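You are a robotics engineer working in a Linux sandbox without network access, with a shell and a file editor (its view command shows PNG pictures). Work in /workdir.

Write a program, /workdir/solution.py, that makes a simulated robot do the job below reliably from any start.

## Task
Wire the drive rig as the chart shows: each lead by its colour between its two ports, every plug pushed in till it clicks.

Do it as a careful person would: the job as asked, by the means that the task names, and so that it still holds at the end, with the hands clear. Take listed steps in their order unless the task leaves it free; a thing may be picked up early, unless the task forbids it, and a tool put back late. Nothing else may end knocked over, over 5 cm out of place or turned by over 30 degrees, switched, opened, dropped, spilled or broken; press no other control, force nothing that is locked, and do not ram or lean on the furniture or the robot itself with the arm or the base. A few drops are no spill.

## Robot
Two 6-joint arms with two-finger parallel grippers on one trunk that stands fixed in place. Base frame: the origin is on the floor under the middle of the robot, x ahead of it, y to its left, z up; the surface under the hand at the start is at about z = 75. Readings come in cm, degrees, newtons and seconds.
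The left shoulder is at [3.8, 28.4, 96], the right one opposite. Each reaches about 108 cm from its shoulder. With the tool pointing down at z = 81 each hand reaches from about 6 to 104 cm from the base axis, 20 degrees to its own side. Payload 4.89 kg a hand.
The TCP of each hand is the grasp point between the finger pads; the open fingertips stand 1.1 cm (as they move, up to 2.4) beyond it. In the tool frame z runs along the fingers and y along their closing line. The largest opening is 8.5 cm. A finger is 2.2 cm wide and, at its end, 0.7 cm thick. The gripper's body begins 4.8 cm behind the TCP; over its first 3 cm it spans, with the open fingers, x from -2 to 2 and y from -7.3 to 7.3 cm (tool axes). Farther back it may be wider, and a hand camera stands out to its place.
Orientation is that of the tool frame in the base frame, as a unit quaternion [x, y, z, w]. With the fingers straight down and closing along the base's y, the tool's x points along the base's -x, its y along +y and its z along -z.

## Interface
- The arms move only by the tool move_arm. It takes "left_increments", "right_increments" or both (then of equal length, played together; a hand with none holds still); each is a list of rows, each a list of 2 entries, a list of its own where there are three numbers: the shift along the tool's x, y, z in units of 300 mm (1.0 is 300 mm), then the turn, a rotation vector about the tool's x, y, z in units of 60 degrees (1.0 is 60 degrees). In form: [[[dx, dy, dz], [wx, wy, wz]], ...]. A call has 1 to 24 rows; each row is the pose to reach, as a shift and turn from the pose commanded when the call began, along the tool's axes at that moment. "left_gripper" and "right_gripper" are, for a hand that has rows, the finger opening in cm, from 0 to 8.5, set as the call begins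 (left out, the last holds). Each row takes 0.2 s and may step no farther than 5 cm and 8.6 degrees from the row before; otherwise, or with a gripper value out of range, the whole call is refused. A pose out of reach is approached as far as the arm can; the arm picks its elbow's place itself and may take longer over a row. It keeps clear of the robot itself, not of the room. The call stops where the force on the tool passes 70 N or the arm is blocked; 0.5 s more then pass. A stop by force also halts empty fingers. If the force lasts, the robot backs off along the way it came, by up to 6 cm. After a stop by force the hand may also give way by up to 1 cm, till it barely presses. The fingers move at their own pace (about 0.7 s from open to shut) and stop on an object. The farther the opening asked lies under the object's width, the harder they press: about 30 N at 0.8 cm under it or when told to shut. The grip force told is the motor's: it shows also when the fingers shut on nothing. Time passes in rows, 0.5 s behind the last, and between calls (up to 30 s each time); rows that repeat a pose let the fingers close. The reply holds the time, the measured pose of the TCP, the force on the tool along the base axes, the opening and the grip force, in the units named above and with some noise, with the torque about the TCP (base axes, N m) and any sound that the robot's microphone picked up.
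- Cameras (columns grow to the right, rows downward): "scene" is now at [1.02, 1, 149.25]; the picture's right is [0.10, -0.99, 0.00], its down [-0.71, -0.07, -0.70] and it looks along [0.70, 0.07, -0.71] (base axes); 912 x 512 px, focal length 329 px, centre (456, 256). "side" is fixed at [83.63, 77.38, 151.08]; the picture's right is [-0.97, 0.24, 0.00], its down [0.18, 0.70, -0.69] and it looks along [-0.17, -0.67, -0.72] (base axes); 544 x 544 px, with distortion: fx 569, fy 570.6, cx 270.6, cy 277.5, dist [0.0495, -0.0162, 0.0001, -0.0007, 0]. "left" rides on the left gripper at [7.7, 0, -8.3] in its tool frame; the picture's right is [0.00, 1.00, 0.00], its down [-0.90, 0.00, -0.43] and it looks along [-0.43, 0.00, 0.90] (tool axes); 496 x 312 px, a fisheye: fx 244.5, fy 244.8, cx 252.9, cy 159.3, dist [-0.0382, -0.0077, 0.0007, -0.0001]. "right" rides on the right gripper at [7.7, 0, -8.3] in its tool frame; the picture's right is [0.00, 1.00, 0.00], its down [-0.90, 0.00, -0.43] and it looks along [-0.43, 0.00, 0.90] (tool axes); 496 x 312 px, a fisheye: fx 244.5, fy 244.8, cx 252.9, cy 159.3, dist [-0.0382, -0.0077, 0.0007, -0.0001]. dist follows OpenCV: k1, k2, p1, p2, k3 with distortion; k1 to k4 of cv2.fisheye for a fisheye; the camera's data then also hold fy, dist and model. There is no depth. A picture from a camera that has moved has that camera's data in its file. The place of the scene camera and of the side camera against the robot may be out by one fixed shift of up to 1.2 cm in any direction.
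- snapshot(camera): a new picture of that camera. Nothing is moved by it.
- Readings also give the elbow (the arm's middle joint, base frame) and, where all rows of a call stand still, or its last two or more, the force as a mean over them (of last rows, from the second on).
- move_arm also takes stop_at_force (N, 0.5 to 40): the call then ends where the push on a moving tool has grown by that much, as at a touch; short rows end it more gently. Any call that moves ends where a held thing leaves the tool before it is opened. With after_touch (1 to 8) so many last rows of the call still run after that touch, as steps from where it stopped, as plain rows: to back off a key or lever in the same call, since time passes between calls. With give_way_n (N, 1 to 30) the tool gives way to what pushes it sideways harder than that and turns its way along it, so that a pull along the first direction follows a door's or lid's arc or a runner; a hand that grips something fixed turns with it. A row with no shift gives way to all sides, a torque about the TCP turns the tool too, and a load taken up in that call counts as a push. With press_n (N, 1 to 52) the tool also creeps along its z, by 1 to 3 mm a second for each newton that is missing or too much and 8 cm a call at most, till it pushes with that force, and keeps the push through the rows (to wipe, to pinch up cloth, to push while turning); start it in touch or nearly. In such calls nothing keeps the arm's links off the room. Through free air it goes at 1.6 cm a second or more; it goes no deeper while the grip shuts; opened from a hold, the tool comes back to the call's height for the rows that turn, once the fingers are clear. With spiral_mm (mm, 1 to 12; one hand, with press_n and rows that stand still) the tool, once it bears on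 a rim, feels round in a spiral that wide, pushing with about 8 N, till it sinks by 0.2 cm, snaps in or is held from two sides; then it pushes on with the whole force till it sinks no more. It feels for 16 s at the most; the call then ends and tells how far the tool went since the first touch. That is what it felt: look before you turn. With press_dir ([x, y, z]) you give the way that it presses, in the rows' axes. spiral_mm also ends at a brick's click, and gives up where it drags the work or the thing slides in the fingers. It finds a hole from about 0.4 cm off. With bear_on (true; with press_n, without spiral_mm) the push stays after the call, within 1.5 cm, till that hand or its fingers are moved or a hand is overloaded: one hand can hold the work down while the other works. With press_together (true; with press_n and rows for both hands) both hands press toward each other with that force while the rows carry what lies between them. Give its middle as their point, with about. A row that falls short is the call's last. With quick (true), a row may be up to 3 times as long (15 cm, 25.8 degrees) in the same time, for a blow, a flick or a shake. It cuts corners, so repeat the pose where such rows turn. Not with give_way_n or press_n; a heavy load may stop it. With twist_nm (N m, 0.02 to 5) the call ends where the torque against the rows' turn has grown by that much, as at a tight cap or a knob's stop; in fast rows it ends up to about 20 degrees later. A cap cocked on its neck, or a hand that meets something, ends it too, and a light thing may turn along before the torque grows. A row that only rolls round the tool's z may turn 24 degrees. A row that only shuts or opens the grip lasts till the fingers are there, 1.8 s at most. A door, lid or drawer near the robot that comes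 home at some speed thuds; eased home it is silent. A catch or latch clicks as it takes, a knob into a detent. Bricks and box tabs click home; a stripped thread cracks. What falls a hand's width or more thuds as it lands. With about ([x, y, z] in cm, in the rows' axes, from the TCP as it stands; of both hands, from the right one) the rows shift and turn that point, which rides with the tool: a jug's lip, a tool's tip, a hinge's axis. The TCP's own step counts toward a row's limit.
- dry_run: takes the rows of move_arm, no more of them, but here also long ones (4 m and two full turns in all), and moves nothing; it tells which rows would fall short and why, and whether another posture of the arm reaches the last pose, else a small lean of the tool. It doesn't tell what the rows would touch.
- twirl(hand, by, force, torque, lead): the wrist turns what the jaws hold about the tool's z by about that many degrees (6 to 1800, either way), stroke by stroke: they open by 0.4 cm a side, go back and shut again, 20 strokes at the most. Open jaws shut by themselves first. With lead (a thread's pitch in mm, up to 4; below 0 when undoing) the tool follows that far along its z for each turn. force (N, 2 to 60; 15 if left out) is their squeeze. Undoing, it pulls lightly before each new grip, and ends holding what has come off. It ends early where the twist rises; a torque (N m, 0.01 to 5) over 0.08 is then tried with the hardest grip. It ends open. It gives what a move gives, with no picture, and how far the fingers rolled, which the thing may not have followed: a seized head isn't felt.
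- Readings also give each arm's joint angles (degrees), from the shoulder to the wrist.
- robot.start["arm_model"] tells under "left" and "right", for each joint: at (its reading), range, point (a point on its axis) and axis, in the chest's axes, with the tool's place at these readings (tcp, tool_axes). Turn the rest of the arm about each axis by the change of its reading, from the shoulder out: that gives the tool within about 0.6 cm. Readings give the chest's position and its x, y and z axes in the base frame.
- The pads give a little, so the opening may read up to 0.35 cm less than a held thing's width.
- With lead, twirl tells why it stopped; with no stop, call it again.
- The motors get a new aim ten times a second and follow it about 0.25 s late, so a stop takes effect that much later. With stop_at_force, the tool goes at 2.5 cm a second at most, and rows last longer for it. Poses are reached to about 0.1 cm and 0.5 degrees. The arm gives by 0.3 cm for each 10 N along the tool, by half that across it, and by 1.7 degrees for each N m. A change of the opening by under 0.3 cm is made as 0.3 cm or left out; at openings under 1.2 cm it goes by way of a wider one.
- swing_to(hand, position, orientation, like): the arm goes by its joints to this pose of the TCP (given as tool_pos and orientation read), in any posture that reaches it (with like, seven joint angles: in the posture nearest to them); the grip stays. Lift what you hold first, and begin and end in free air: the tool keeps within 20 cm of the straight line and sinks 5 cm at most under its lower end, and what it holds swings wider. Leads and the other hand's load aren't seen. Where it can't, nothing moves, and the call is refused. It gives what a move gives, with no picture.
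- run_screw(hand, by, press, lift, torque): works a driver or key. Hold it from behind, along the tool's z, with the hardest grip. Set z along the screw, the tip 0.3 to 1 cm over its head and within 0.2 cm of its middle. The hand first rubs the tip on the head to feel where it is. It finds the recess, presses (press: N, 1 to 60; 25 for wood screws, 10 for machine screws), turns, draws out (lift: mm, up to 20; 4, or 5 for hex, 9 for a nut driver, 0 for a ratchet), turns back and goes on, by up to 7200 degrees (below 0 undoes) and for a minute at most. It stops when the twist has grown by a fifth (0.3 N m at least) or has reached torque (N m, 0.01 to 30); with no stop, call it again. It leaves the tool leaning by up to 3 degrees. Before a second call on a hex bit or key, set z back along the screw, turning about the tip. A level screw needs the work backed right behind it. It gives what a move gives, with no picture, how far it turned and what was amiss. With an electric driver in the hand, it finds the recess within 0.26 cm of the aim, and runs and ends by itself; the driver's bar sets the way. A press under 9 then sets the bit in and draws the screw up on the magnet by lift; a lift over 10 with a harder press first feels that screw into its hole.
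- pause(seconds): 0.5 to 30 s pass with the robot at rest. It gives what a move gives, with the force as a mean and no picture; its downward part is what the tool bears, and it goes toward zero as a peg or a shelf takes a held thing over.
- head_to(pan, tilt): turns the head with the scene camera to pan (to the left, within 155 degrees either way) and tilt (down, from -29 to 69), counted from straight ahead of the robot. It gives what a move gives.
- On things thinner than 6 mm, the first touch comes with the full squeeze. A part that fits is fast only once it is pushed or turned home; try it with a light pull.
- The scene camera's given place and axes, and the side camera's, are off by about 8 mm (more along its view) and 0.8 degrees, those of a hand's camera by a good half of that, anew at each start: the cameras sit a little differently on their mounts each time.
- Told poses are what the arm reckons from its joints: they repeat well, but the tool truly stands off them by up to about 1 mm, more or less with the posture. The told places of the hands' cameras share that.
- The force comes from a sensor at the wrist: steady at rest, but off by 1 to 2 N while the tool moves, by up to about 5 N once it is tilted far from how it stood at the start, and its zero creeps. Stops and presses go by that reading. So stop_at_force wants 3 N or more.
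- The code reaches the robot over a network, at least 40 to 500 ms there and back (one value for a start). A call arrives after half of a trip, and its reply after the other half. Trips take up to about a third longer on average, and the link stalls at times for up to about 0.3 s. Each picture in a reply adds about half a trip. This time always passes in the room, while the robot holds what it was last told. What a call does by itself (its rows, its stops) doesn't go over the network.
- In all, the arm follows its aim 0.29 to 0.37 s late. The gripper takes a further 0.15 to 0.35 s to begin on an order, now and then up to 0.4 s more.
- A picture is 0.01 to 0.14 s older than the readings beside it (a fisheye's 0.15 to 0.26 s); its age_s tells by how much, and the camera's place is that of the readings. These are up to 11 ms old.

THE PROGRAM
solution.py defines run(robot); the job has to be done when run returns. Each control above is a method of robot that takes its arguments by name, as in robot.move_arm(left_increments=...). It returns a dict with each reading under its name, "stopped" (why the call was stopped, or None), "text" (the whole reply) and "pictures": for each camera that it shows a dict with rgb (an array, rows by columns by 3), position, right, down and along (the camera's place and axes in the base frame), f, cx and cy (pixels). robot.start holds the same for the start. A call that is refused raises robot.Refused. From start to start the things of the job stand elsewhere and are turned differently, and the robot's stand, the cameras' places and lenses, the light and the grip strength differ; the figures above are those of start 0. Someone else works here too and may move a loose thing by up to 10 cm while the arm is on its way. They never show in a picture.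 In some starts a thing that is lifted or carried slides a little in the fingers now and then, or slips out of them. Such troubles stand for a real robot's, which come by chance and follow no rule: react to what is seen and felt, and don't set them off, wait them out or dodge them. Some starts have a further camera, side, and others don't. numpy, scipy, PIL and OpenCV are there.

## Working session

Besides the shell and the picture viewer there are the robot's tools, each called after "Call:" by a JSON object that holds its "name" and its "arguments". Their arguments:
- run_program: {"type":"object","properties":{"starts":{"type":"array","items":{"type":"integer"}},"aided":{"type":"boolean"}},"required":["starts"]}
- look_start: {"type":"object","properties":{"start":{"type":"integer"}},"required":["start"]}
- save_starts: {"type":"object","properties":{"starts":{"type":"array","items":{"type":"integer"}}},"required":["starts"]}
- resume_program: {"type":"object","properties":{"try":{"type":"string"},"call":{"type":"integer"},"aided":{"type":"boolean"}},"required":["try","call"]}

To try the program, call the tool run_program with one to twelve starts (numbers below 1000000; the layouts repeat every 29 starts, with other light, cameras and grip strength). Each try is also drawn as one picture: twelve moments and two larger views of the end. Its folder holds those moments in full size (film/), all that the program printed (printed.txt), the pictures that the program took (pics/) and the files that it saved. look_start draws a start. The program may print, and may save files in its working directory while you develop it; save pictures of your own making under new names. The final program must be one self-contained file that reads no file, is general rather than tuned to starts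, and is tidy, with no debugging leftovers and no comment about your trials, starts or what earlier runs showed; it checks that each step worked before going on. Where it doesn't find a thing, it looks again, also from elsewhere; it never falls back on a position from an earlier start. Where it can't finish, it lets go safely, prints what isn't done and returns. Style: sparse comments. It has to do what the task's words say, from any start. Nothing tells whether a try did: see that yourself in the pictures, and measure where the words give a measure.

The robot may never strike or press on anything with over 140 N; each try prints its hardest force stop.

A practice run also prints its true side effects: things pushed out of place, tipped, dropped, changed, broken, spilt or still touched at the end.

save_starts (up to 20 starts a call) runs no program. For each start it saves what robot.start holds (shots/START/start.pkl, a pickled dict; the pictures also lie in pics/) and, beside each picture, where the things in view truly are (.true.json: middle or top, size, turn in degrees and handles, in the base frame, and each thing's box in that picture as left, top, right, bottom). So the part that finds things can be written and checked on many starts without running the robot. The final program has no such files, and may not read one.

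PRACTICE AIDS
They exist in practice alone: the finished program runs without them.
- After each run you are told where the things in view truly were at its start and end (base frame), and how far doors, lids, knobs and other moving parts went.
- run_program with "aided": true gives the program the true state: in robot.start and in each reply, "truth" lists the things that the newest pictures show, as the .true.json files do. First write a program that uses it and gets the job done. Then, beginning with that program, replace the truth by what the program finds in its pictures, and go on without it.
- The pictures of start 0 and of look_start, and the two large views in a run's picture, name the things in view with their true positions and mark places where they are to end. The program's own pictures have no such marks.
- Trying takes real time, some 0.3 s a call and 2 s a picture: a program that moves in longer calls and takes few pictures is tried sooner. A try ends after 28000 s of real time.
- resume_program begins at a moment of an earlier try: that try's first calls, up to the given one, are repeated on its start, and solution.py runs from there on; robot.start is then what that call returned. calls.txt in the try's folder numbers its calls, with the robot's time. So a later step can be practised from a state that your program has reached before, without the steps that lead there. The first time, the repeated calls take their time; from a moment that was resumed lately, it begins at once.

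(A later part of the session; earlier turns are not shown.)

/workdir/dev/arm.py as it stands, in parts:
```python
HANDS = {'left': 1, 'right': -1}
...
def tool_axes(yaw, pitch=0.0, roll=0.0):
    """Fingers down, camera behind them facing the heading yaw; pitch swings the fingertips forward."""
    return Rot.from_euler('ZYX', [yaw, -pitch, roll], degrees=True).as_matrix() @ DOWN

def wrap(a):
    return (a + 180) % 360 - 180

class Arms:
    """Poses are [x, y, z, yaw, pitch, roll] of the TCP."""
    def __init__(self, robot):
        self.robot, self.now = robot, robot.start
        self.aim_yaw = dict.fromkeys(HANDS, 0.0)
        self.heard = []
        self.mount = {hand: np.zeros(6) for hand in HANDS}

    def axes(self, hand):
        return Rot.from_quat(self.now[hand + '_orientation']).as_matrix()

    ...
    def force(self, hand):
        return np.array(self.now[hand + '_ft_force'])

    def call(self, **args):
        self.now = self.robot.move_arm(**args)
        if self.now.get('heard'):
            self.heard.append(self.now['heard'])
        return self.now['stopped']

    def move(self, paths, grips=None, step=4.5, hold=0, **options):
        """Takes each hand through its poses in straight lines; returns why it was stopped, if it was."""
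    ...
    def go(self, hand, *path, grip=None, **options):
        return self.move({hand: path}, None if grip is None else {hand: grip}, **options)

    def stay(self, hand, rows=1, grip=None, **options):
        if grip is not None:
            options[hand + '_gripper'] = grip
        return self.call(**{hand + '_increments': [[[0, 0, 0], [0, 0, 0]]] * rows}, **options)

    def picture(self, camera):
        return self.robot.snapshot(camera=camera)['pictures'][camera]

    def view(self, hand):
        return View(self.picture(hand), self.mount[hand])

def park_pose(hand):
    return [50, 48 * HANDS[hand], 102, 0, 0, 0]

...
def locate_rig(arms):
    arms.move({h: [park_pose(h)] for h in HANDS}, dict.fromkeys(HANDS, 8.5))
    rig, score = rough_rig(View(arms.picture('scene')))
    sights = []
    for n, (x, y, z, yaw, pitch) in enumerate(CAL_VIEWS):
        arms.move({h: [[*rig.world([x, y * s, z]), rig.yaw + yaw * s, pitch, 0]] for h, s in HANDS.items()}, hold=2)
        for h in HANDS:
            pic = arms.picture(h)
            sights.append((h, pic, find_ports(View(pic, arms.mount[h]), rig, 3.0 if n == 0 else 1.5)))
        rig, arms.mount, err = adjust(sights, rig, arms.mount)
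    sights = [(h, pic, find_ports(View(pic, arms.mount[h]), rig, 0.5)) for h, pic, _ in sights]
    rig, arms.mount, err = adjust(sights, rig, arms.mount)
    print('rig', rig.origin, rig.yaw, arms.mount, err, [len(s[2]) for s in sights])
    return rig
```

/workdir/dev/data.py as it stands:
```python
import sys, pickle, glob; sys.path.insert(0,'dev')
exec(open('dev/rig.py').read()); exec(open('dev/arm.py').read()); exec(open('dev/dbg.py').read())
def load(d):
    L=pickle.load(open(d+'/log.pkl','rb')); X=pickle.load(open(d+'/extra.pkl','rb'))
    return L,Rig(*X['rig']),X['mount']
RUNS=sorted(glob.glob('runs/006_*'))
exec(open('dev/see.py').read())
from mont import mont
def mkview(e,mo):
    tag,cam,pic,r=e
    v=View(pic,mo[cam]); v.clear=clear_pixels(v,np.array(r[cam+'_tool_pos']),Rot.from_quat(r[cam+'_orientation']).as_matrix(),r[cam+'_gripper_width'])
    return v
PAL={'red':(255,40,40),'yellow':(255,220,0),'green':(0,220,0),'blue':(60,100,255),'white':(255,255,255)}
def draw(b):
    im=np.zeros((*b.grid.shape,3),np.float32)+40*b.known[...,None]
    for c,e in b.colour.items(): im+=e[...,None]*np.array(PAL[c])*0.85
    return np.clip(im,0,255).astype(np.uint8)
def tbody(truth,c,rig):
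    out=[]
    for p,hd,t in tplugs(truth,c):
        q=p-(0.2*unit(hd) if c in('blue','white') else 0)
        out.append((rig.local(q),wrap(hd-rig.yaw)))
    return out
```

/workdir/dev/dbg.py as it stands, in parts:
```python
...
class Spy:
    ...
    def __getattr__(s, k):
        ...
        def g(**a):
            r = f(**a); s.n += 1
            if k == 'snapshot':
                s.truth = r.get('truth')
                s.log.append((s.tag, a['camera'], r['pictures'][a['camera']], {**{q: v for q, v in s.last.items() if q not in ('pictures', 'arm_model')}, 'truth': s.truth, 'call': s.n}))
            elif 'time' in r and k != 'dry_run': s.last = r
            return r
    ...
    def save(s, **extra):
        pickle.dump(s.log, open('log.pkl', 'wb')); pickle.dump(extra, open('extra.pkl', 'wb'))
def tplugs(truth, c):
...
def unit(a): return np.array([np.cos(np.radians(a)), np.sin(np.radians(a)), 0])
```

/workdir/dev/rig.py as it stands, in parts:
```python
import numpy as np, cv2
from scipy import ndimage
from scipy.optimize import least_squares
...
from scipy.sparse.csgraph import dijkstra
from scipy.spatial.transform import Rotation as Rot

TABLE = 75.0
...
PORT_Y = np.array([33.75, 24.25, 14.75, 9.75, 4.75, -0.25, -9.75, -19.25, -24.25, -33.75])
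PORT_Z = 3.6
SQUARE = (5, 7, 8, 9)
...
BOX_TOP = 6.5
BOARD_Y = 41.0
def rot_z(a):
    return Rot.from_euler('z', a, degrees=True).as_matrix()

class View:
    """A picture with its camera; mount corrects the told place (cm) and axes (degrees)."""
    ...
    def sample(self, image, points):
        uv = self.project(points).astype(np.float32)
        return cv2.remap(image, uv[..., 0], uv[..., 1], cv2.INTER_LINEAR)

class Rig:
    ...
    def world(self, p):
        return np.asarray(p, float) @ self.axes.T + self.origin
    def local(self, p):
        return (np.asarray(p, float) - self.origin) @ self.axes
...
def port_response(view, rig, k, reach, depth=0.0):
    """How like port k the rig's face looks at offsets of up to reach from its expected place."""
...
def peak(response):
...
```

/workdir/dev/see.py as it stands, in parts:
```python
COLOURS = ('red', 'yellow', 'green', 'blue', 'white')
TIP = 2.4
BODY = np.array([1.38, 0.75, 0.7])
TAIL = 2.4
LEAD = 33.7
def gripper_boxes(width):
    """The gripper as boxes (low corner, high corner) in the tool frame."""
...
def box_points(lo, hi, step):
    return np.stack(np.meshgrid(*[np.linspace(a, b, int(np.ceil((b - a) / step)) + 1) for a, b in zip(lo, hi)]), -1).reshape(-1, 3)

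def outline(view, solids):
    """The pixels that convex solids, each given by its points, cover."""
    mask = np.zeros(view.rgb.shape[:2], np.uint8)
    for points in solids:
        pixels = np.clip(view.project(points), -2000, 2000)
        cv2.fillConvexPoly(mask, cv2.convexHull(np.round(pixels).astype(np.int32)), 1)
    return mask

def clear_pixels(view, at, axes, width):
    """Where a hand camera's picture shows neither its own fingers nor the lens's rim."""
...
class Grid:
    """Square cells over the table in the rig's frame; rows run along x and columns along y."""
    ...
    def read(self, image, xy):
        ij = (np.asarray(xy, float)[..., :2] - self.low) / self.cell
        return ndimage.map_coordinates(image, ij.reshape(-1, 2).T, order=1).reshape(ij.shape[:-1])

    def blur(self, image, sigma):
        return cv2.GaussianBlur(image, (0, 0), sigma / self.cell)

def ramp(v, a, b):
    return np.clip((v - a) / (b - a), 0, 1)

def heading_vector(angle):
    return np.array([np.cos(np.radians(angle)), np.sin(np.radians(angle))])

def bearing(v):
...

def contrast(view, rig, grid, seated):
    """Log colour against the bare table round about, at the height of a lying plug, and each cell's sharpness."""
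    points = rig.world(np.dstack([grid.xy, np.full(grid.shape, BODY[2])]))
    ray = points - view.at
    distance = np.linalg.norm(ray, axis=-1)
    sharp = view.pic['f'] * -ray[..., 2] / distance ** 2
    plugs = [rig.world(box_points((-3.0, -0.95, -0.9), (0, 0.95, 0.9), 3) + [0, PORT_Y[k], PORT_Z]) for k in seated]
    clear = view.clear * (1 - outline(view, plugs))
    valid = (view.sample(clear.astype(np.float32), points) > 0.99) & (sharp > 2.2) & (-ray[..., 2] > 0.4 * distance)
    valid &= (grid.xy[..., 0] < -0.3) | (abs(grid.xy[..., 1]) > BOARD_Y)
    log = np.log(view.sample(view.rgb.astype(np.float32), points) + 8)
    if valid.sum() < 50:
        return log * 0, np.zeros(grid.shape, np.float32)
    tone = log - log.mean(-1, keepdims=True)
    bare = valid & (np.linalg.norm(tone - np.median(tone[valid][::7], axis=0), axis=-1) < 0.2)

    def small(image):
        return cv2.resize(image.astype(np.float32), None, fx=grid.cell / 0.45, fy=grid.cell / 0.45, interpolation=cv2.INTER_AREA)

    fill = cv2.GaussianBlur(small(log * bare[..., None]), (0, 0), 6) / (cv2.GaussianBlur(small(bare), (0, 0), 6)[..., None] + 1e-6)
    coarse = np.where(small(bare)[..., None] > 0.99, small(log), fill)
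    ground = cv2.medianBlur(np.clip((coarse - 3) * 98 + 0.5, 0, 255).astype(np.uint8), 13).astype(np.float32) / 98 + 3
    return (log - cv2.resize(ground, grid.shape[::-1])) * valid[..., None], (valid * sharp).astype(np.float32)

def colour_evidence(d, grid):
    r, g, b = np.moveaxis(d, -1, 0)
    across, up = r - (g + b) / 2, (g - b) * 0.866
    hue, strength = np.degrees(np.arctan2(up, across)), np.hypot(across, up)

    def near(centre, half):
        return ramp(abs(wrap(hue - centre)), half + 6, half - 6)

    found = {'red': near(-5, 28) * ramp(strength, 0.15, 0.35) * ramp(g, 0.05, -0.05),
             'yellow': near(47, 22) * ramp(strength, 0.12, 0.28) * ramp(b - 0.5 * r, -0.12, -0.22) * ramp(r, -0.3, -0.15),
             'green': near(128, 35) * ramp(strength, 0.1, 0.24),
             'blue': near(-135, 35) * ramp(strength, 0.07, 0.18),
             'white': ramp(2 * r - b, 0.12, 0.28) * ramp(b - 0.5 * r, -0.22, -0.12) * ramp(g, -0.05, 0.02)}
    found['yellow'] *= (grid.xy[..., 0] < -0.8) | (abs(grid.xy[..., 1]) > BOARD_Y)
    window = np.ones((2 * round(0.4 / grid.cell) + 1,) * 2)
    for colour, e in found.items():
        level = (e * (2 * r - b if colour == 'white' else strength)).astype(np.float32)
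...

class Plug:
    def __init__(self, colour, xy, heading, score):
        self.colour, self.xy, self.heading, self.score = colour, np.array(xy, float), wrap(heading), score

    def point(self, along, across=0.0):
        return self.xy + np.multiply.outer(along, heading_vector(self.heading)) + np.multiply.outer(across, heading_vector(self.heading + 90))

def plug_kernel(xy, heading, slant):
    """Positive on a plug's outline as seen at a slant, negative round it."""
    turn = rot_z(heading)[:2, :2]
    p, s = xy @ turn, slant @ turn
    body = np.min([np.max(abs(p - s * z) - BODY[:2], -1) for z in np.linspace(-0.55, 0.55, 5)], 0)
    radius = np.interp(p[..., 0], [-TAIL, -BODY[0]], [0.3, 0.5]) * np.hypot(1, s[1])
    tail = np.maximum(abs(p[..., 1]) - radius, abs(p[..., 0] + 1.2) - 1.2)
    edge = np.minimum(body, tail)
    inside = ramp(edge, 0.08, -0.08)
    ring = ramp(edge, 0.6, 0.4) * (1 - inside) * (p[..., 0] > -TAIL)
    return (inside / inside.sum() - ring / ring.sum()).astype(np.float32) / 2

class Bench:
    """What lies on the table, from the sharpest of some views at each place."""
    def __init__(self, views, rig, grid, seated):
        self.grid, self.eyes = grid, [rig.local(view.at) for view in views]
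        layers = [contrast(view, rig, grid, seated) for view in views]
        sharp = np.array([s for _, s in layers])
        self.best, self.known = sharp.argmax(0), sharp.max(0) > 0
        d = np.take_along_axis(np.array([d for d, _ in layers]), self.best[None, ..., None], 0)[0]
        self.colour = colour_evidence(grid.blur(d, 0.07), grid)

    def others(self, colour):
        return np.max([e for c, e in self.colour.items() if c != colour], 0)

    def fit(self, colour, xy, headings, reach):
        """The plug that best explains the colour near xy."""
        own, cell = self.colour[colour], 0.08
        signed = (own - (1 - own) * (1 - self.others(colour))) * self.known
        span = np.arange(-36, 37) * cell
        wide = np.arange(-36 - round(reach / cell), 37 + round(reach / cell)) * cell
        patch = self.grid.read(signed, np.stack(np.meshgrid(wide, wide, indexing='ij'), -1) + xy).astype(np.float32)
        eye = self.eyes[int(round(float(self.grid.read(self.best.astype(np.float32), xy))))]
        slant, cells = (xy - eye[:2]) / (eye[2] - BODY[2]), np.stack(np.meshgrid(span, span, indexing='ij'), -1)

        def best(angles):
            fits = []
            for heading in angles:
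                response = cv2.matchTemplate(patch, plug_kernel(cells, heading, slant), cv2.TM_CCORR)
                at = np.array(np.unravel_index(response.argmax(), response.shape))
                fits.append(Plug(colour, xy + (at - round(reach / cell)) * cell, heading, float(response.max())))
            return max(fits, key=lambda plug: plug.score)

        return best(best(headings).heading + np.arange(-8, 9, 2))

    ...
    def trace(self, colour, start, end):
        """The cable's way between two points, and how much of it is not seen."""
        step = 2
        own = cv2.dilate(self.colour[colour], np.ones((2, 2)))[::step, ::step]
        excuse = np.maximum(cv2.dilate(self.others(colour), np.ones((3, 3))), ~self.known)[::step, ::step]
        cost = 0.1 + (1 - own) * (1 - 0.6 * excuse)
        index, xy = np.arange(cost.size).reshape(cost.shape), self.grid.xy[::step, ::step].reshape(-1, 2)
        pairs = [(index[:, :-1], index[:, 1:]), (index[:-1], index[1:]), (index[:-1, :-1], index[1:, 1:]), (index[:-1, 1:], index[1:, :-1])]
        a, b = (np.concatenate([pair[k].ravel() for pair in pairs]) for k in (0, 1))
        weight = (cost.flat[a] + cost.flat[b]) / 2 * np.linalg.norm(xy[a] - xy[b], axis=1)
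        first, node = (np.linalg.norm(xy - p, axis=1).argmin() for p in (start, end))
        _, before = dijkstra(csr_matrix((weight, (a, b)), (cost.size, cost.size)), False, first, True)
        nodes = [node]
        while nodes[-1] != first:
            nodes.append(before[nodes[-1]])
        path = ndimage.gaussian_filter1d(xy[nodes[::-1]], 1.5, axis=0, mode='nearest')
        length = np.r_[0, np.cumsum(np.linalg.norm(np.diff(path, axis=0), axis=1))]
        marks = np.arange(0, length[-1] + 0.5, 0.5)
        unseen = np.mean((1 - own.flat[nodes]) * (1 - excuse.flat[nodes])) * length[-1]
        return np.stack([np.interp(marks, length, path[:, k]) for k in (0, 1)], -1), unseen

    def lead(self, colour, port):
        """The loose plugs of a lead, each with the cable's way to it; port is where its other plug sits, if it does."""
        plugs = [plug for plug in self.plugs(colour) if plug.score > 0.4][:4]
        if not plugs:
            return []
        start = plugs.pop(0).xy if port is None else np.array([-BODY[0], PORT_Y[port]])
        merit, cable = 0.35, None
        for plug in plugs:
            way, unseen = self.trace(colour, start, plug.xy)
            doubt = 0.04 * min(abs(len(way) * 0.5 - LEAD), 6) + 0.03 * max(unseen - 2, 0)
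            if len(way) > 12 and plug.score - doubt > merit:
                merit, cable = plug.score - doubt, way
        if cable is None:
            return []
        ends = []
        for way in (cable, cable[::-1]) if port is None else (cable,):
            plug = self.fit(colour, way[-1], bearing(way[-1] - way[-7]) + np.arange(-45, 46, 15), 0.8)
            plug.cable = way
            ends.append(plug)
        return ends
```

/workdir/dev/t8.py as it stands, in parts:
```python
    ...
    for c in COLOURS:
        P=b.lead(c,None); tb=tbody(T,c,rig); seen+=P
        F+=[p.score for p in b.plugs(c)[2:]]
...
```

View /workdir/v/a.png

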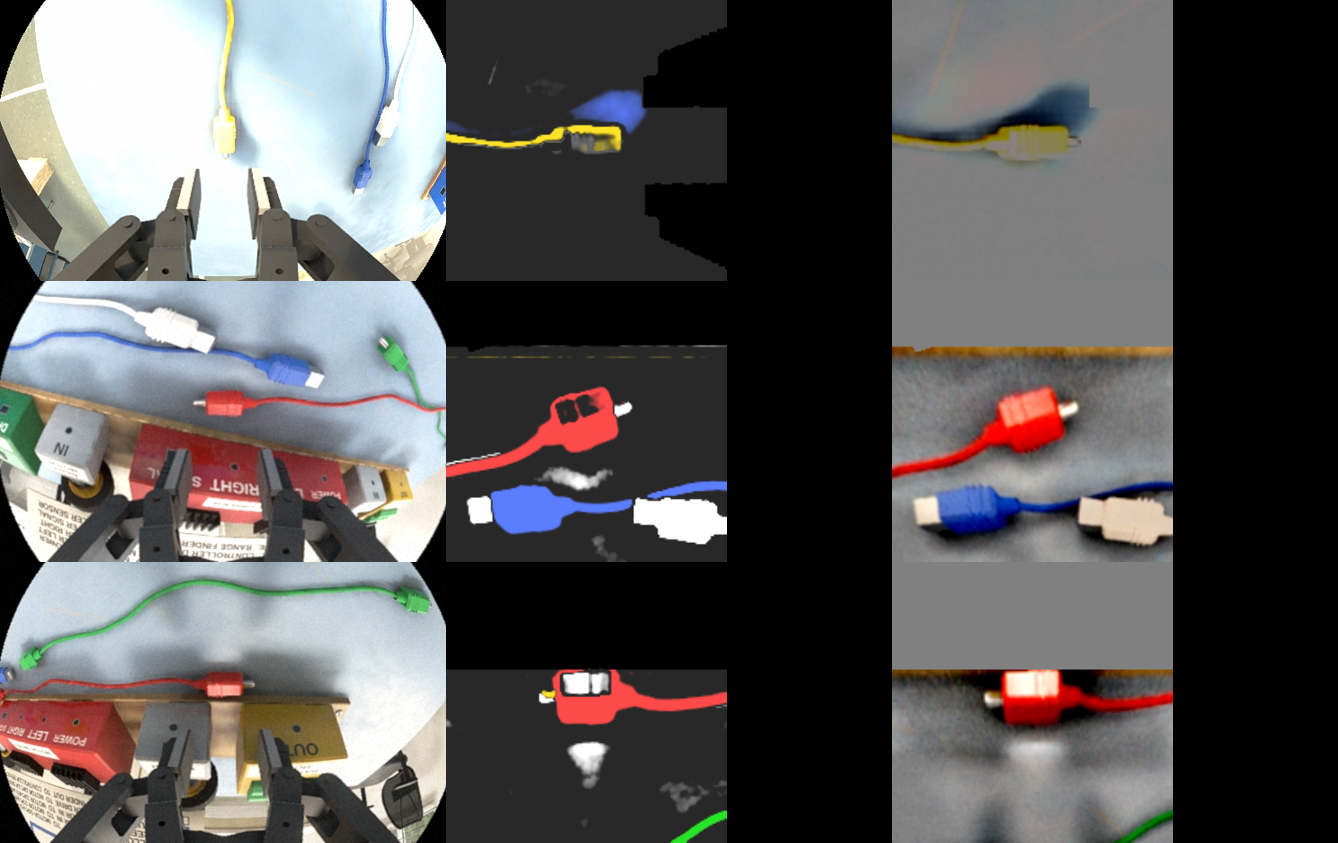

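```bash
cd /workdir && python3 - <<'E'
s=open('dev/see.py').read()
old=s[s.index("def contrast("):s.index("class Plug:")]
new='''def contrast(view, rig, grid, seated):
    """Log colours at the height of a lying plug, those of the bare table round about, and each cell's sharpness."""
    points = rig.world(np.dstack([grid.xy, np.full(grid.shape, BODY[2])]))
    ray = points - view.at
    distance = np.linalg.norm(ray, axis=-1)
    sharp = view.pic['f'] * -ray[..., 2] / distance ** 2
    plugs = [rig.world(box_points((-3.0, -0.95, -0.9), (0, 0.95, 0.9), 3) + [0, PORT_Y[k], PORT_Z]) for k in seated]
    clear = view.clear * (1 - outline(view, plugs))
    valid = (view.sample(clear.astype(np.float32), points) > 0.99) & (sharp > 2.2) & (-ray[..., 2] > 0.4 * distance)
    valid &= ~on_board(grid.xy, 0.3)
    log = np.log(view.sample(view.rgb.astype(np.float32), points) + 8)
    if valid.sum() < 50:
        return log, log, np.zeros(grid.shape)
    tone = log - log.mean(-1, keepdims=True)
    bare = valid & (np.linalg.norm(tone - np.median(tone[valid][::7], axis=0), axis=-1) < 0.2)

    def small(image):
        return cv2.resize(image.astype(np.float32), None, fx=grid.cell / 0.45, fy=grid.cell / 0.45, interpolation=cv2.INTER_AREA)

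    fill = cv2.GaussianBlur(small(log * bare[..., None]), (0, 0), 6) / (cv2.GaussianBlur(small(bare), (0, 0), 6)[..., None] + 1e-6)
    coarse = np.where(small(bare)[..., None] > 0.99, small(log), fill)
    ground = cv2.medianBlur(np.clip((coarse - 3) * 98 + 0.5, 0, 255).astype(np.uint8), 13).astype(np.float32) / 98 + 3
    ground = cv2.resize(ground, grid.shape[::-1])
    glare = ramp(ground[..., 0], np.log(225), np.log(260))
    return np.where(valid[..., None], log, ground), ground, valid * sharp * (1 - 0.6 * glare)

def colour_evidence(log, ground, grid):
    gain = 1 + 0.8 * ramp(ground[..., :1], np.log(205), np.log(250))
    r, g, b = np.moveaxis(grid.blur((log - ground) * gain, 0.07), -1, 0)
    across, up = r - (g + b) / 2, (g - b) * 0.866
    hue, strength = np.degrees(np.arctan2(up, across)), np.hypot(across, up)

    def near(centre, half):
        return ramp(abs(wrap(hue - centre)), half + 6, half - 6)

    found = {'red': near(-5, 28) * ramp(strength, 0.15, 0.35) * np.maximum(ramp(g, 0.05, -0.05), ramp(r - g, 0.25, 0.35)),
             'yellow': near(47, 22) * ramp(strength, 0.12, 0.28) * ramp(b - 0.5 * r, -0.12, -0.22) * ramp(r, -0.3, -0.15)
             * ~on_board(grid.xy, 0.8),
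             'green': near(128, 35) * ramp(strength, 0.1, 0.24),
             'blue': near(-135, 35) * ramp(strength, 0.07, 0.18) * ramp(log[..., 2] - log[..., 0], 0.28, 0.4),
             'white': ramp(2 * r - b, 0.12, 0.28) * ramp(b - 0.5 * r, -0.22, -0.12) * ramp(g, -0.05, 0.02) * ramp(r - g, 0.35, 0.25)}
    window = np.ones((2 * round(0.4 / grid.cell) + 1,) * 2)
    for colour, e in found.items():
        level = (e * np.minimum(2 * r - b if colour == 'white' else strength, 0.9)).astype(np.float32)
        found[colour] = (e * ramp(level / (cv2.dilate(level, window) + 1e-6), 0.2, 0.5)).astype(np.float32)
    return found

'''
s=s.replace(old,new)
s=s.replace("def contrast(view","""def on_board(p, margin):
    return (p[..., 0] > -margin) & (abs(p[..., 1]) < BOARD_Y)

def contrast(view""",1)
old=s[s.index("        self.grid, self.eyes = grid"):s.index("    def others(")]
new='''        self.grid = grid
        log, ground, sharp = map(np.array, zip(*[contrast(view, rig, grid, seated) for view in views]))
        best, self.known = sharp.argmax(0), sharp.max(0) > 0
        self.eyes = np.array([rig.local(view.at) for view in views])[best]
        self.colour = colour_evidence(*[np.take_along_axis(a, best[None, ..., None], 0)[0] for a in (log, ground)], grid)

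    def slant(self, xy):
        """How far aside a point at xy is seen for each cm of its height."""
        ij = np.clip(np.round((xy - self.grid.low) / self.grid.cell).astype(int), 0, np.array(self.grid.shape) - 1)
        eye = self.eyes[ij[..., 0], ij[..., 1]]
        return (xy - eye[..., :2]) / (eye[..., 2:] - BODY[2])

    def socket_tail(self, k):
        xy = np.array([-BODY[0] - TAIL, PORT_Y[k]])
        return xy + 1.1 * (PORT_Z - BODY[2]) * self.slant(xy)

'''
s=s.replace(old,new)
s=s.replace("""        eye = self.eyes[int(round(float(self.grid.read(self.best.astype(np.float32), xy))))]
        slant, cells = (xy - eye[:2]) / (eye[2] - BODY[2]), np.stack""","""        slant, cells = self.slant(xy), np.stack""")
s=s.replace("np.ones((3, 3))), ~self.known)[::step, ::step]","np.ones((3, 3))), ~self.known & ~on_board(self.grid.xy, 0.5))[::step, ::step]")
s=s.replace("        path = ndimage.gaussian_filter1d(xy[nodes[::-1]], 1.5, axis=0, mode='nearest')","        path = xy[nodes[::-1]]\n        path = ndimage.gaussian_filter1d(path + 0.5 * self.slant(path), 1.5, axis=0, mode='nearest')")
old=s[s.index("    def lead(self"):]
new='''    def lead(self, colour, ports):
        """A lead's cable and its loose plugs, given the ports that it is in; None where it isn't made out."""
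        if len(ports) == 2:
            return self.trace(colour, *map(self.socket_tail, ports))[0], []
        plugs = [plug for plug in self.plugs(colour) if plug.score > 0.4][:4]
        if not plugs:
            return None
        first = None if ports else plugs.pop(0)
        start, length = (self.socket_tail(ports[0]), LEAD - TAIL) if ports else (first.xy, LEAD)
        merit, last = 0.38, None
        for plug in plugs:
            way, unseen = self.trace(colour, start, plug.xy)
            doubt = 0.04 * np.clip(abs(len(way) * 0.5 - length) - 1.5, 0, 6) + 0.03 * max(unseen - 2, 0)
            if len(way) > 12 and plug.score - doubt > merit:
                merit, last, cable = plug.score - doubt, plug, way
        if last is None:
            return None
        ends = []
        for end, way in ((last, cable), (first, cable[::-1]))[:2 - len(ports)]:
            plug = self.fit(colour, end.xy, bearing(way[-1] - way[-7]) + np.arange(-45, 46, 15), 0.8)
            plug.cable = way
            ends.append(plug)
        return cable, ends
'''
s=s.replace(old,new)
open('dev/see.py','w').write(s)
E
sed -i 's/P=b.lead(c,None);/P=b.lead(c,[])[1];/' dev/t8.py; python3 dev/t8.py
```

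```text
6_start1 3.2 
   close green [-19.72   7.28] sc 0.86 err [ 0.27 -0.  ] 0
_start10 3.0 
   blue [-11.1    5.04] sc 0.79 err 0.63 -3
_start11 2.4 
_start12 2.9 
   red [-0.89 40.63] sc 0.60 err 0.29 2
_start14 2.7 
_start15 3.6 
   blue [-0.89  2.79] sc 0.52 err 0.41 1
   close blue [-0.73  3.11] sc 0.52 err [-0.08 -0.11] 1
   close blue [ -1.12 -29.6 ] sc 0.60 err [-0.01  0.02] 1
6_start2 2.9 
_start24 2.9 
   close green [-13.58  12.15] sc 0.87 err [0.28 0.01] 1
_start26 3.7 
   close white [-17.6  -17.62] sc 0.74 err [ 1.01 -0.04] 3
6_start3 3.1 
   close white [-6.14 -8.83] sc 0.78 err [ 0.02 -0.25] -2
6_start8 3.3 
6_start9 3.4 
   close red [-0.81 -4.78] sc 0.54 err [ 0.01 -0.07] -2
[[0.02 0.   0.52]
 [0.04 0.1  0.69]
 [0.12 1.17 0.82]
 [0.41 3.   0.86]
 [0.63 4.24 0.87]] [0.33 0.41 0.45] [[-0.19 -0.25 -4.05  0.52]
 [-0.09 -0.13 -2.2   0.68]
 [ 0.04  0.02  0.    0.84]
 [ 0.21  0.2   1.96  0.87]
 [ 1.01  0.24  3.49  0.88]]
```

```bash
cd /workdir && python3 - <<'E'
s=open('dev/see.py').read()
s=s.replace("def plug_kernel(xy, heading, slant):","def plug_kernel(xy, heading, slant, pale):")
s=s.replace("    return (inside / inside.sum()","    if pale:\n        ring *= (p[..., 0] < 0) | (abs(p[..., 1]) > 0.65 + 0.4 * abs(s[1]))\n    return (inside / inside.sum()")
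s=s.replace('''"""Positive on a plug's outline as seen at a slant, negative round it."""''','''"""Positive on a plug as seen at a slant, negative round it; a pale plug's nose may look like its body."""''')
s=s.replace("plug_kernel(cells, heading, slant)","plug_kernel(cells, heading, slant, colour == 'white')")
open('dev/see.py','w').write(s)
E
python3 dev/t8.py | tail -22
cat > dev/job.py <<'E'

WIRING = {'red': (0, 2), 'yellow': (1, 3), 'green': (4, 6), 'blue': (5, 7), 'white': (8, 9)}
OPENING = {'side': 2.8, 'ends': 4.0, 'cable': 2.2}
AHEAD = 0.25
CARRY = 5.5
STANDOFF = 1.2
STATIONS = ((-12, 26, 22.6, 0), (-39, 26, 22.6, 0), (-24, 36, 20, 70), (-18, 17, 18, -50))
Grip = namedtuple('Grip', 'hand kind tip yaw pitch cost')

class Setback(Exception):
    """A step didn't work; the hand is free and the bench needs a new look."""

def gap(points, others):
    """The distance from each point to the nearest of the others."""
    return cdist(np.reshape(points, (-1, 2)), np.vstack([others, [1e3, 1e3]])).min(1)

def total_turn(first, plug):
    """How far the cable turns from the direction first to the plug's heading."""
    chords = np.diff(plug.cable[4:-3:4], axis=0)
    return wrap(np.diff([first, *bearing(chords), plug.heading])).sum()

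class Job:
    def __init__(self, robot):
        self.arms = Arms(robot)
        self.rig = None
        self.seated = set()
        self.setbacks = Counter()
        self.cables, self.plugs = {}, []
        self.grid = Grid((-51, -56), (10, 58), 0.15)
        self.hull = {kind: np.vstack([box_points(lo, hi, 0.9) for lo, hi in gripper_boxes(width)]) - [0, 0, TIP]
                     for kind, width in OPENING.items()}

    def pose(self, tip, yaw, pitch):
        """The TCP's pose that puts the fingertips at a point of the rig's frame."""
        yaw += self.rig.yaw
        return np.array([*(self.rig.world(tip) - TIP * tool_axes(yaw, pitch)[:, 2]), yaw, pitch, 0])

    def tip(self, hand):
        return self.rig.local(self.arms.pose(hand)[:3] + TIP * self.arms.axes(hand)[:, 2])

    def possible(self, hand, kind, tip, yaw, pitch):
        if not all(in_reach(hand, self.pose(np.add(tip, [0, 0, z]), yaw, pitch)) for z in (0, CARRY)):
            return False
        x, y, z = (self.hull[kind] @ tool_axes(yaw, pitch).T + tip).T
        hit = (abs(y) < BOARD_Y + 0.3) & ((x > -0.35) & (z < BOX_TOP + 0.5) | (x > 1.5) & (z < 9.5)) | (x > 9) & (abs(y) < 45)
        for k in self.seated:
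            hit |= (x > -4.3) & (abs(y - PORT_Y[k]) < 1.2) & (z < PORT_Z + 1.2)
        return not hit.any()

    def ports(self, colour):
        return [k for k in WIRING[colour] if k in self.seated]

    def survey(self):
        """Finds the cables and the loose plugs, looking from further places while any is missing."""
        views = []
        for x, y, z, yaw in STATIONS:
            self.arms.move({hand: [self.pose([x, y * side, z], yaw * side, 0)] for hand, side in HANDS.items()},
                           dict.fromkeys(HANDS, OPENING['side']), hold=2)
            tag(self, 'survey')  # dbg
            views += [self.arms.view(hand) for hand in HANDS]
            bench = Bench(views, self.rig, self.grid, self.seated)
            leads = {colour: bench.lead(colour, self.ports(colour)) for colour in COLOURS}
            if all(leads.values()):
                break
        self.cables = {colour: lead[0] for colour, lead in leads.items() if lead}
        self.plugs = [plug for lead in leads.values() if lead for plug in lead[1]]
        dbg_bench(self, bench)  # dbg

    def foreign_cables(self, colour):
        return np.vstack([np.zeros((0, 2))] + [cable for other, cable in self.cables.items() if other != colour])

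    def crowding(self, plug, kind):
        """0 where the fingers have room beside a plug, 1 where a cable lies under them, None where they can't go."""
        turn = rot_z(plug.heading)[:2, :2]
        along, across = abs((np.vstack([self.foreign_cables(plug.colour), plug.cable[:-16]]) - plug.xy) @ turn).T
        bodies = np.vstack([np.zeros((0, 2))] + [other.point(*box_points((-2.0, -0.6), (2.2, 0.6), 0.6).T) for other in self.plugs
                                                if other.cable is not plug.cable])
        size = {'side': (1.7, 2.9), 'ends': (3.3, 1.4)}[kind]
        if ((along < 1.7) & (across < 0.55)).any() or (abs((bodies - plug.xy) @ turn) < size).all(1).any():
            return None
        return int(((along < size[0] + 0.4) & (across < size[1])).any())

    def grip(self, hand, plug, kind, yaw, pitch):
        crowding = self.crowding(plug, kind)
        if crowding is None:
            return None
        low = 1.1 * np.sin(np.radians(pitch))
        if kind == 'side':
            tip = np.array([*plug.point(-AHEAD), low + (0.45 if crowding else 0.12)])
        else:
            tip = np.array([*(plug.xy - 0.2 * heading_vector(yaw)), 0.9])
        if self.possible(hand, kind, tip, yaw, pitch):
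            return Grip(hand, kind, tip, yaw, pitch, 1.2 * crowding + 2 * (kind == 'ends') + 0.02 * pitch
                        - 0.004 * HANDS[hand] * plug.xy[1])

    def insertions(self, plug):
        """Ways to take a plug straight to a port, so that its lead ends as a plain bow."""
        done = self.ports(plug.colour)
        for port in set(WIRING[plug.colour]) - self.seated:
            side = 1 if port == max(WIRING[plug.colour]) else -1
            for yaw in plug.heading + np.array([-360, 0, 360]):
                if done:
                    cost = 9 * (abs(total_turn(180, plug) - yaw - 180 * side) > 180)
                else:
                    trail = side * wrap(180 - bearing(plug.cable[0] - [0, PORT_Y[port]]))
                    cost = 4 + abs(yaw - 90 * -side) / 90 + abs(trail - 50) / 40 - 0.04 * self.cables[plug.colour][:, 0].max()
                for hand, pitch in product(HANDS, (8, 15, 22)):
                    seat = self.pose([-BODY[0], PORT_Y[port], PORT_Z], 0, pitch)
                    grip = in_reach(hand, seat) and abs(yaw) < 200 and self.grip(hand, plug, 'side', yaw, pitch)
                    if grip:
                        yield cost + grip.cost, partial(self.connect, plug, grip, port)

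    def free_spots(self, plug, source, slack):
        """Open places to move a point of a lead to, the best first; slack is its cable's length to the far end."""
        done, anchor = self.ports(plug.colour), plug.cable[0]
        spots = box_points((-37, -44), (-11, 44), 2)
        span = np.linalg.norm(spots - anchor, axis=1)
        if done:
            ideal = anchor + 24 * heading_vector(230 if done[0] == min(WIRING[plug.colour]) else 130)
            cost = np.where(span < slack - 3, 0, np.inf)
        else:
            ideal = [-20, source[1] + np.clip(PORT_Y[list(WIRING[plug.colour])].mean() - plug.cable[:, 1].mean(), -15, 15)]
            cost = 0.1 * np.maximum(slack - 5 - span, 0)
        others = np.vstack([self.foreign_cables(plug.colour), plug.cable[:-30]])
        cost = cost + np.maximum(5 - gap(spots, others), 0) * 0.6 + 0.08 * np.linalg.norm(spots - ideal, axis=1)
        if slack < LEAD - 1:
            cost += np.maximum(LEAD - slack + 7 - gap(spots, plug.xy), 0) * 0.5
        return spots[np.argsort(cost)[:min(np.isfinite(cost).sum(), 60)]]

    def placing(self, plug, grip, spots, heading):
        """The first of the spots that a grip can go to, and the turn on the way there."""
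        done = self.ports(plug.colour)
        for spot in spots[::3]:
            if grip.kind == 'cable' or not done:
                wanted = wrap(bearing(spot - plug.cable[0]) - heading)
            else:
                wanted = (80 if done[0] == min(WIRING[plug.colour]) else -80) - total_turn(180, plug)
            for turn in wanted * np.array([1, 0.75, 0.5, 0.25]):
                if self.possible(grip.hand, grip.kind, [*spot, grip.tip[2]], grip.yaw + turn, grip.pitch):
                    return spot, turn, abs(wanted - turn) / 40

    def shifts(self, plug):
        """Ways to lay a plug in the open, where it can be taken well."""
        spots = self.free_spots(plug, plug.xy, LEAD - TAIL * len(self.ports(plug.colour)))
        ways = [('side', 0, 8), ('side', 180, 8), ('side', 0, 22), ('side', 180, 22), ('ends', 90, 25), ('ends', -90, 25)]
        for hand, (kind, offset, pitch) in product(HANDS, ways):
            grip = self.grip(hand, plug, kind, wrap(plug.heading + offset), pitch)
            place = grip and self.placing(plug, grip, spots, plug.heading)
            if place:
                yield grip.cost + place[2] + abs(grip.yaw) / 400, partial(self.shift, plug, grip, *place[:2])

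    def drags(self, plug):
        """Ways to pull a plug free by its cable."""
        others = np.vstack([self.foreign_cables(plug.colour)] + [other.point(np.array([-2, 0, 2])) for other in self.plugs])
        for back in range(10, min(len(plug.cable) - 20, 44), 4):
            xy, heading = plug.cable[-back], bearing(plug.cable[2 - back] - plug.cable[-2 - back])
            room = gap(xy, others)[0]
            spots = self.free_spots(plug, xy, LEAD - TAIL - back * 0.5)
            for hand, offset in product(HANDS, (0, 180)):
                grip = Grip(hand, 'cable', np.array([*xy, 0.0]), wrap(heading + offset), 0, 0)
                place = room > 2.2 and self.possible(*grip[:5]) and self.placing(plug, grip, spots, heading)
                if place:
                    yield (0.03 * back + max(4 - room, 0) + place[2] + abs(grip.yaw) / 400,
                           partial(self.shift, plug, grip, *place[:2]))

    def next_step(self):
        """The cheapest step: a begun lead is finished first, then the rig's front is cleared, then a new lead is begun."""
        steps = []
        for plug in self.plugs:
            begun, by_rig = bool(self.ports(plug.colour)), plug.xy[0] > -7
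            for name, base, ways in (('insert', -2.5 * (by_rig and not begun), self.insertions),
                                     ('shift', 1.5 if begun else 2 if by_rig else 9, self.shifts),
                                     ('drag', 9.5 if begun else 12, self.drags)):
                base += 2.5 * self.setbacks[plug.colour, name]
                if not steps or base < min(step[0] for step in steps):
                    steps += [(base + cost, (plug.colour, name), action) for cost, action in ways(plug)]
        return min(steps, key=lambda step: step[0], default=None)

    def hover(self, grip, height, yaw=None):
        return self.pose(grip.tip + [0, 0, height], grip.yaw if yaw is None else yaw, grip.pitch)

    def look_closely(self, plug, grip):
        """Goes over a plug and returns the grip that suits it as it lies now."""
        for yaw in (grip.yaw, grip.yaw - 80 * np.sign(grip.yaw or 1)):
            self.arms.go(grip.hand, self.hover(grip, CARRY, yaw), hold=2)
            tag(self, 'close')  # dbg
            bench = Bench([self.arms.view(grip.hand)], self.rig, Grid(plug.xy - 7, plug.xy + 7, 0.08), self.seated)
            seen = bench.fit(plug.colour, plug.xy, plug.heading + np.arange(-30, 31, 15), 1.5)
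            dbg_plug(self, 'close', seen)  # dbg
            if seen.score > 0.45:
                seen.cable = plug.cable
                grip = self.grip(grip.hand, seen, grip.kind, grip.yaw + wrap(seen.heading - plug.heading), grip.pitch)
                if not grip:
                    raise Setback('no room to take it')
                return grip
        raise Setback('it is no longer there')

    def take(self, plug, grip):
        """Takes a plug or its cable; returns the grip as it came out."""
        arms, hand = self.arms, grip.hand
        paths = {other: [park_pose(other)] for other in HANDS if other != hand}
        arms.move({**paths, hand: [self.hover(grip, 13)]}, {hand: OPENING[grip.kind]})
        if grip.kind != 'cable':
            grip = self.look_closely(plug, grip)
        arms.go(hand, self.hover(grip, CARRY), self.hover(grip, 1.6))
        if np.linalg.norm(self.tip(hand) - grip.tip - [0, 0, 1.6]) > 0.5:
            raise Setback('the hand did not get there')
        arms.go(hand, self.hover(grip, -0.1 * (grip.kind == 'cable')), step=0.15, stop_at_force=3.5)
        dbg(self, hand, 'down')  # dbg
        if self.tip(hand)[2] > grip.tip[2] + 0.6:
            raise Setback('the fingers landed on something')
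        least, most = {'side': (1.25, 1.65), 'ends': (2.3, 3.4), 'cable': (0.1, 0.55)}[grip.kind]
        arms.stay(hand, grip=0)
        dbg(self, hand, 'shut')  # dbg
        if grip.kind == 'side' and most < arms.width(hand) < 2.4:
            arms.stay(hand, grip=OPENING['side'])
            arms.go(hand, self.pose([*grip.tip[:2], 0.6 + 1.1 * np.sin(np.radians(grip.pitch))], grip.yaw, grip.pitch))
            arms.stay(hand, grip=0)
            dbg(self, hand, 'shut again')  # dbg
        if not least < arms.width(hand) < most:
            raise Setback('the grip missed')
        return grip._replace(tip=self.tip(hand))

    def carry(self, grip, *path, **options):
        width = self.arms.width(grip.hand)
        stopped = self.arms.go(grip.hand, *path, step=2.0, **options)
        dbg(self, grip.hand, 'carried')  # dbg
        if stopped or self.arms.width(grip.hand) < 0.6 * width - 0.05:
            raise Setback('it slipped or caught on the way')

    def let_go(self, hand):
        """Opens the fingers a little and lifts the hand clear."""
        arms = self.arms
        if arms.now[hand + '_finger_force'] > 5:
            arms.stay(hand, grip=min(arms.width(hand) + 1.2, 8.5))
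        pose = arms.pose(hand)
        if pose[2] < TABLE + 15:
            arms.go(hand, [*pose[:2], TABLE + 16, *pose[3:]])

    def shift(self, plug, grip, spot, turn):
        grip = self.take(plug, grip)
        lift, yaw = {'side': 3.0, 'ends': 1.2, 'cable': 4.0}[grip.kind], grip.yaw + turn
        out = [min(grip.tip[0], -8), grip.tip[1], grip.tip[2] + lift]
        self.carry(grip, self.hover(grip, lift), self.pose(out, grip.yaw, grip.pitch),
                   self.pose([*spot, grip.tip[2] + lift], yaw, grip.pitch))
        self.arms.go(grip.hand, self.pose([*spot, grip.tip[2] + 0.05], yaw, grip.pitch), step=0.4, stop_at_force=4)

    def connect(self, plug, grip, port):
        grip = self.take(plug, grip)
        nose = 1.25 if port in SQUARE else 0.92
        touch = np.array([-BODY[0] - AHEAD - nose, PORT_Y[port], PORT_Z + grip.tip[2] - BODY[2]])
        high = grip.tip[2] + CARRY
        self.carry(grip, self.hover(grip, CARRY), self.pose([-9, PORT_Y[port], high], 0, grip.pitch),
                   self.pose(touch - [STANDOFF, 0, 0], 0, grip.pitch), hold=2)
        tag(self, f'standoff {port}')  # dbg
        view = self.arms.view(grip.hand)
        offset, score = peak(port_response(view, self.rig, port, 0.5))
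        dbg_held(self, grip, plug, touch, offset, score)  # dbg
        if score > 0.7:
            touch[1:] += offset * [1, 0.5]
        if not self.push_home(grip, touch, nose):
            self.arms.go(grip.hand, self.pose(touch - [2.5, 0, 0], 0, grip.pitch), step=0.8)
            self.arms.go(grip.hand, self.pose([-12, PORT_Y[port], grip.tip[2] + 0.5], 0, grip.pitch), step=2)
            raise Setback('it did not go home')
        self.seated.add(port)

    def push_home(self, grip, touch, nose):
        """Feels for the hole round about touch, where the nose meets the face, and pushes till the click."""
        arms, hand = self.arms, grip.hand
        way = self.rig.axes[:, 0]
        for dy, dz in ((0, 0), (0, 0.12), (0, -0.12), (0.11, 0), (-0.11, 0), (0, 0.24), (0, -0.24), (0, 0.36), (0, -0.36)):
            arms.go(hand, self.pose(touch + [-0.4, dy, dz], 0, grip.pitch), hold=1)
            rest, clicks = arms.force(hand), len(arms.heard)
            dbg(self, hand, f'probe {dy} {dz}')  # dbg
            for _ in range(24):
                arms.nudge(hand, 0.15 * way, hold=1)
                depth, push = self.tip(hand)[0] - touch[0], (rest - arms.force(hand)) @ way
                print(f'      d {depth:.2f} F {push:.1f}', arms.force(hand) - rest, self.tip(hand)[1:] - touch[1:], arms.heard[clicks:])  # dbg
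                if len(arms.heard) > clicks:
                    return True
                if push > 8 and depth < 0.3 or push > 34 or depth > nose + 0.5:
                    break
            arms.nudge(hand, -(depth + 0.3 + 0.03 * push) * way)
        return False

    def work(self):
        self.rig = locate_rig(self.arms)
        for _ in range(45):
            if len(self.seated) == len(PORT_Y):
                break
            self.survey()
            step = self.next_step()
            if step is None:
                break
            _, name, action = step
            dbg_step(self, step)  # dbg
            self.setbacks[name] += 0.4 * (name[1] != 'insert')
            try:
                action()
            except Setback as reason:
                print(f'{name[0]} lead: {reason}')
                self.setbacks[name] += 1
            self.let_go(action.args[1].hand)

def run(robot):
    robot = Spy(robot)  # dbg
    job = Job(robot)
    try:
        job.work()
        job.survey()
        tag(job, 'end'); job.arms.picture('scene'); dbg_end(job)  # dbg
    finally:
        robot.save(rig=(*job.rig.origin, job.rig.yaw), mount=job.arms.mount)  # dbg
E
python3 - <<'E'
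s=open('/workdir/dev/arm.py').read()
s=s.replace('''class Arms:''','''def in_reach(hand, pose):
    """Whether the elbow stays bent and the wrist within its roll at a pose."""
    side, along = HANDS[hand], tool_axes(*pose[3:])[:, 2]
    wrist = pose[:3] - 24.2 * along - [6, 42 * side, 96]
    azimuth = np.arctan2(wrist[1], wrist[0]) + side * np.arcsin(13.4 / max(np.hypot(*wrist[:2]), 14))
    outward = np.cross(along, [-np.sin(azimuth), np.cos(azimuth), 0])
    stretch = np.sum((wrist - 10 * outward / np.linalg.norm(outward)) ** 2) - 13.4 ** 2
    return 25 ** 2 < stretch < 80 ** 2 and abs(pose[3] - np.degrees(azimuth)) < 166

class Arms:''')
s=s.replace('''    def picture(self''','''    def nudge(self, hand, shift, hold=0, **options):
        """Shifts the hand's aim, whatever load it is under."""
        rows = int(np.linalg.norm(shift) / 0.8) + 1
        return self.call(**{hand + '_increments': [[(shift @ self.axes(hand) / 30 * min(k + 1, rows) / rows).tolist(), [0, 0, 0]]
                                                   for k in range(rows + hold)]}, **options)

    def picture(self''')
s=s.replace("        return View(self.picture(hand), self.mount[hand])","""        view = View(self.picture(hand), self.mount[hand])
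        view.clear = clear_pixels(view, self.pose(hand)[:3], self.axes(hand), self.width(hand))
        return view""")
s=s.replace("3.0 if n == 0","4.0 if n == 0").replace("[len(s[2]) for s in sights])","[len(s[2]) for s in sights])  # dbg").replace("print('rig', rig.origin, rig.yaw, arms.mount, err,","print('rig', rig.origin, rig.yaw, err,")
open('/workdir/dev/arm.py','w').write(s)
s=open('/workdir/dev/rig.py').read()
s=s.replace("import numpy as np, cv2\n","from collections import Counter, namedtuple\nfrom functools import partial\nfrom itertools import product\n\nimport cv2\nimport numpy as np\n").replace("from scipy.spatial.transform","from scipy.spatial.distance import cdist\nfrom scipy.spatial.transform")
open('/workdir/dev/rig.py','w').write(s)
s=open('/workdir/dev/dbg.py').read()
s+='''
PAL={'red':(255,40,40),'yellow':(255,220,0),'green':(0,220,0),'blue':(60,100,255),'white':(255,255,255)}
def draw(b):
    im=np.zeros((*b.grid.shape,3),np.float32)+40*b.known[...,None]
    for c,e in b.colour.items(): im+=e[...,None]*np.array(PAL[c])*0.85
    return np.clip(im,0,255).astype(np.uint8)
def tbody(truth,c,rig):
    out=[]
    try:
        for p,hd,t in tplugs(truth,c):
            q=p-(0.2*unit(hd) if c in('blue','white') else 0)
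            out.append((rig.local(q),wrap(hd-rig.yaw),t))
    except Exception: pass
    return out
def tag(job,t): job.arms.robot.tag=t
def dbg(job,h,t):
    r=job.arms.now
    print('  ',t,r['time'],'tip',job.tip(h),'ang',job.arms.pose(h)[3:].round(1),'F',job.arms.force(h).round(1),'w',r[h+'_gripper_width'],r[h+'_finger_force'],(r['stopped'] or '')[:70],r.get('heard',''))
def terr(job,p):
    tb=tbody(job.arms.robot.truth or [],p.colour,job.rig)
    if not tb: return ''
    q,h,t=min(tb,key=lambda q:np.linalg.norm(q[0][:2]-p.xy))
    return f"err {(p.xy-q[:2])@rot_z(h)[:2,:2]} {wrap(p.heading-h):.0f} z {t.get('foot_top_z')}"
def dbg_plug(job,t,p): print('  ',t,p.colour,p.xy,round(p.heading),f'sc {p.score:.2f}',terr(job,p))
def dbg_bench(job,b):
    job.nb=getattr(job,'nb',0)+1
    im=draw(b)
    px=lambda xy:np.round((np.asarray(xy)-b.grid.low)/b.grid.cell)[...,::-1].astype(np.int32)
    for c,w in job.cables.items(): cv2.polylines(im,[px(w)],False,(255,0,255),1)
    for p in job.plugs: cv2.arrowedLine(im,tuple(map(int,px(p.xy))),tuple(map(int,px(p.point(3.5)))),(0,255,255),2,tipLength=0.3)
    cv2.imwrite(f'map{job.nb:02d}.png',im[::-1,::-1,::-1])
    print(f'MAP {job.nb} call {job.arms.robot.n} seated',sorted(job.seated),'missing',[c for c in COLOURS if c not in job.cables],' '.join(f'{p.colour[0]}({p.xy[0]:.0f},{p.xy[1]:.0f},{p.heading:.0f})' for p in job.plugs))
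def dbg_step(job,s):
    a=s[2].args; g=a[1]
    print(f'STEP {s[1]} cost {s[0]:.1f} t {job.arms.now["time"]:.0f} {g.hand} {g.kind} tip {g.tip} yaw {g.yaw:.0f} pitch {g.pitch} ->',*[np.round(x,0) for x in a[2:]])
def dbg_held(job,g,p,touch,off,sc):
    tb=tbody(job.arms.robot.truth or [],p.colour,job.rig); s=''
    if tb:
        tip=job.tip(g.hand); q,h,t=min(tb,key=lambda q:np.linalg.norm(q[0]-tip))
        s=f"inhand {q-tip-[AHEAD,0,BODY[2]-g.tip[2]]} hd {h:.0f} tilt {t['tilt']} z {t.get('foot_top_z')}"
    print('   port off',off,f'{sc:.2f}',s)
def dbg_end(job):
    s=''
    for c in COLOURS:
        for q,h,t in tbody(job.arms.robot.truth or [],c,job.rig):
            k=abs(PORT_Y-q[1]).argmin(); s+=f' {c[0]}{k}:{q[0]:.2f}'+('' if abs(q[2]-PORT_Z)<0.2 and k in WIRING[c] else '!!')
    print('END seated',sorted(job.seated),'t',job.arms.now['time'],s)
'''
s=s.replace("s.log.append((s.tag, a['camera'], r['pictures'][a['camera']],","s.log.append((s.tag, a['camera'], r['pictures'][a['camera']],")
open('/workdir/dev/dbg.py','w').write(s)
s=open('/workdir/dev/data.py').read()
s=s[:s.index("PAL=")]+"exec(open('dev/job.py').read())\n"
open('/workdir/dev/data.py','w').write(s)
E
cat > build.sh <<'E'
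#!/bin/bash
cd /workdir; cat dev/rig.py dev/arm.py dev/see.py dev/dbg.py dev/job.py > solution.py; python3 -m py_compile solution.py
E
chmod +x build.sh; ./build.sh
cat > dev/t10.py <<'E'
exec(open('dev/data.py').read())
import time
class R: start={'time':0}; n=0; truth=None
for d in RUNS:
    L,rig,mo=load(d)
    j=Job(R()); j.rig=rig
    b=Bench([mkview(L[i],mo) for i in (11,12,13,14)],rig,j.grid,[])
    leads={c:b.lead(c,[]) for c in COLOURS}
    j.cables={c:l[0] for c,l in leads.items()}; j.plugs=[p for l in leads.values() for p in l[1]]
    t=time.time(); s=j.next_step(); print(d[-7:],round(time.time()-t,1),end=' '); dbg_step(j,s)
    print('     ',[ (p.colour[0],len(list(j.insertions(p))),len(list(j.shifts(p)))) for p in j.plugs if not list(j.insertions(p))])
E
python3 dev/t10.py
```

```text
   blue [-0.89  2.79] sc 0.52 err 0.41 1
   close blue [-0.73  3.11] sc 0.52 err [-0.08 -0.11] 1
   close blue [ -1.12 -29.6 ] sc 0.60 err [-0.01  0.02] 1
6_start2 2.6 
_start24 2.6 
   close green [-13.58  12.15] sc 0.87 err [0.28 0.01] 1
_start26 3.3 
6_start3 2.7 
   close white [-6.14 -8.83] sc 0.89 err [ 0.02 -0.25] -2
6_start8 2.8 
   white [-24.82   2.79] sc 0.79 err 0.54 -1
6_start9 3.0 
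   close red [-0.81 -4.78] sc 0.54 err [ 0.01 -0.07] -2
[[0.02 0.   0.52]
 [0.03 0.08 0.69]
 [0.12 1.14 0.83]
 [0.38 3.18 0.87]
 [0.63 4.3  0.89]] [0.33 0.41 0.45] [[-0.19 -0.25 -4.05  0.52]
 [-0.09 -0.13 -2.2   0.68]
 [ 0.02  0.02 -0.    0.84]
 [ 0.21  0.2   1.95  0.88]
 [ 0.28  0.24  3.49  0.89]]Traceback (most recent call last):
  File "/workdir/dev/t10.py", line 10, in <module>
    t=time.time(); s=j.next_step(); print(d[-7:],round(time.time()-t,1),end=' '); dbg_step(j,s)
                     ~~~~~~~~~~~^^
  File "<string>", line 176, in next_step
  File "<string>", line 109, in insertions
  File "<string>", line 84, in grip
  File "<string>", line 76, in crowding
TypeError: Plug.point() takes from 2 to 3 positional arguments but 4 were given
```

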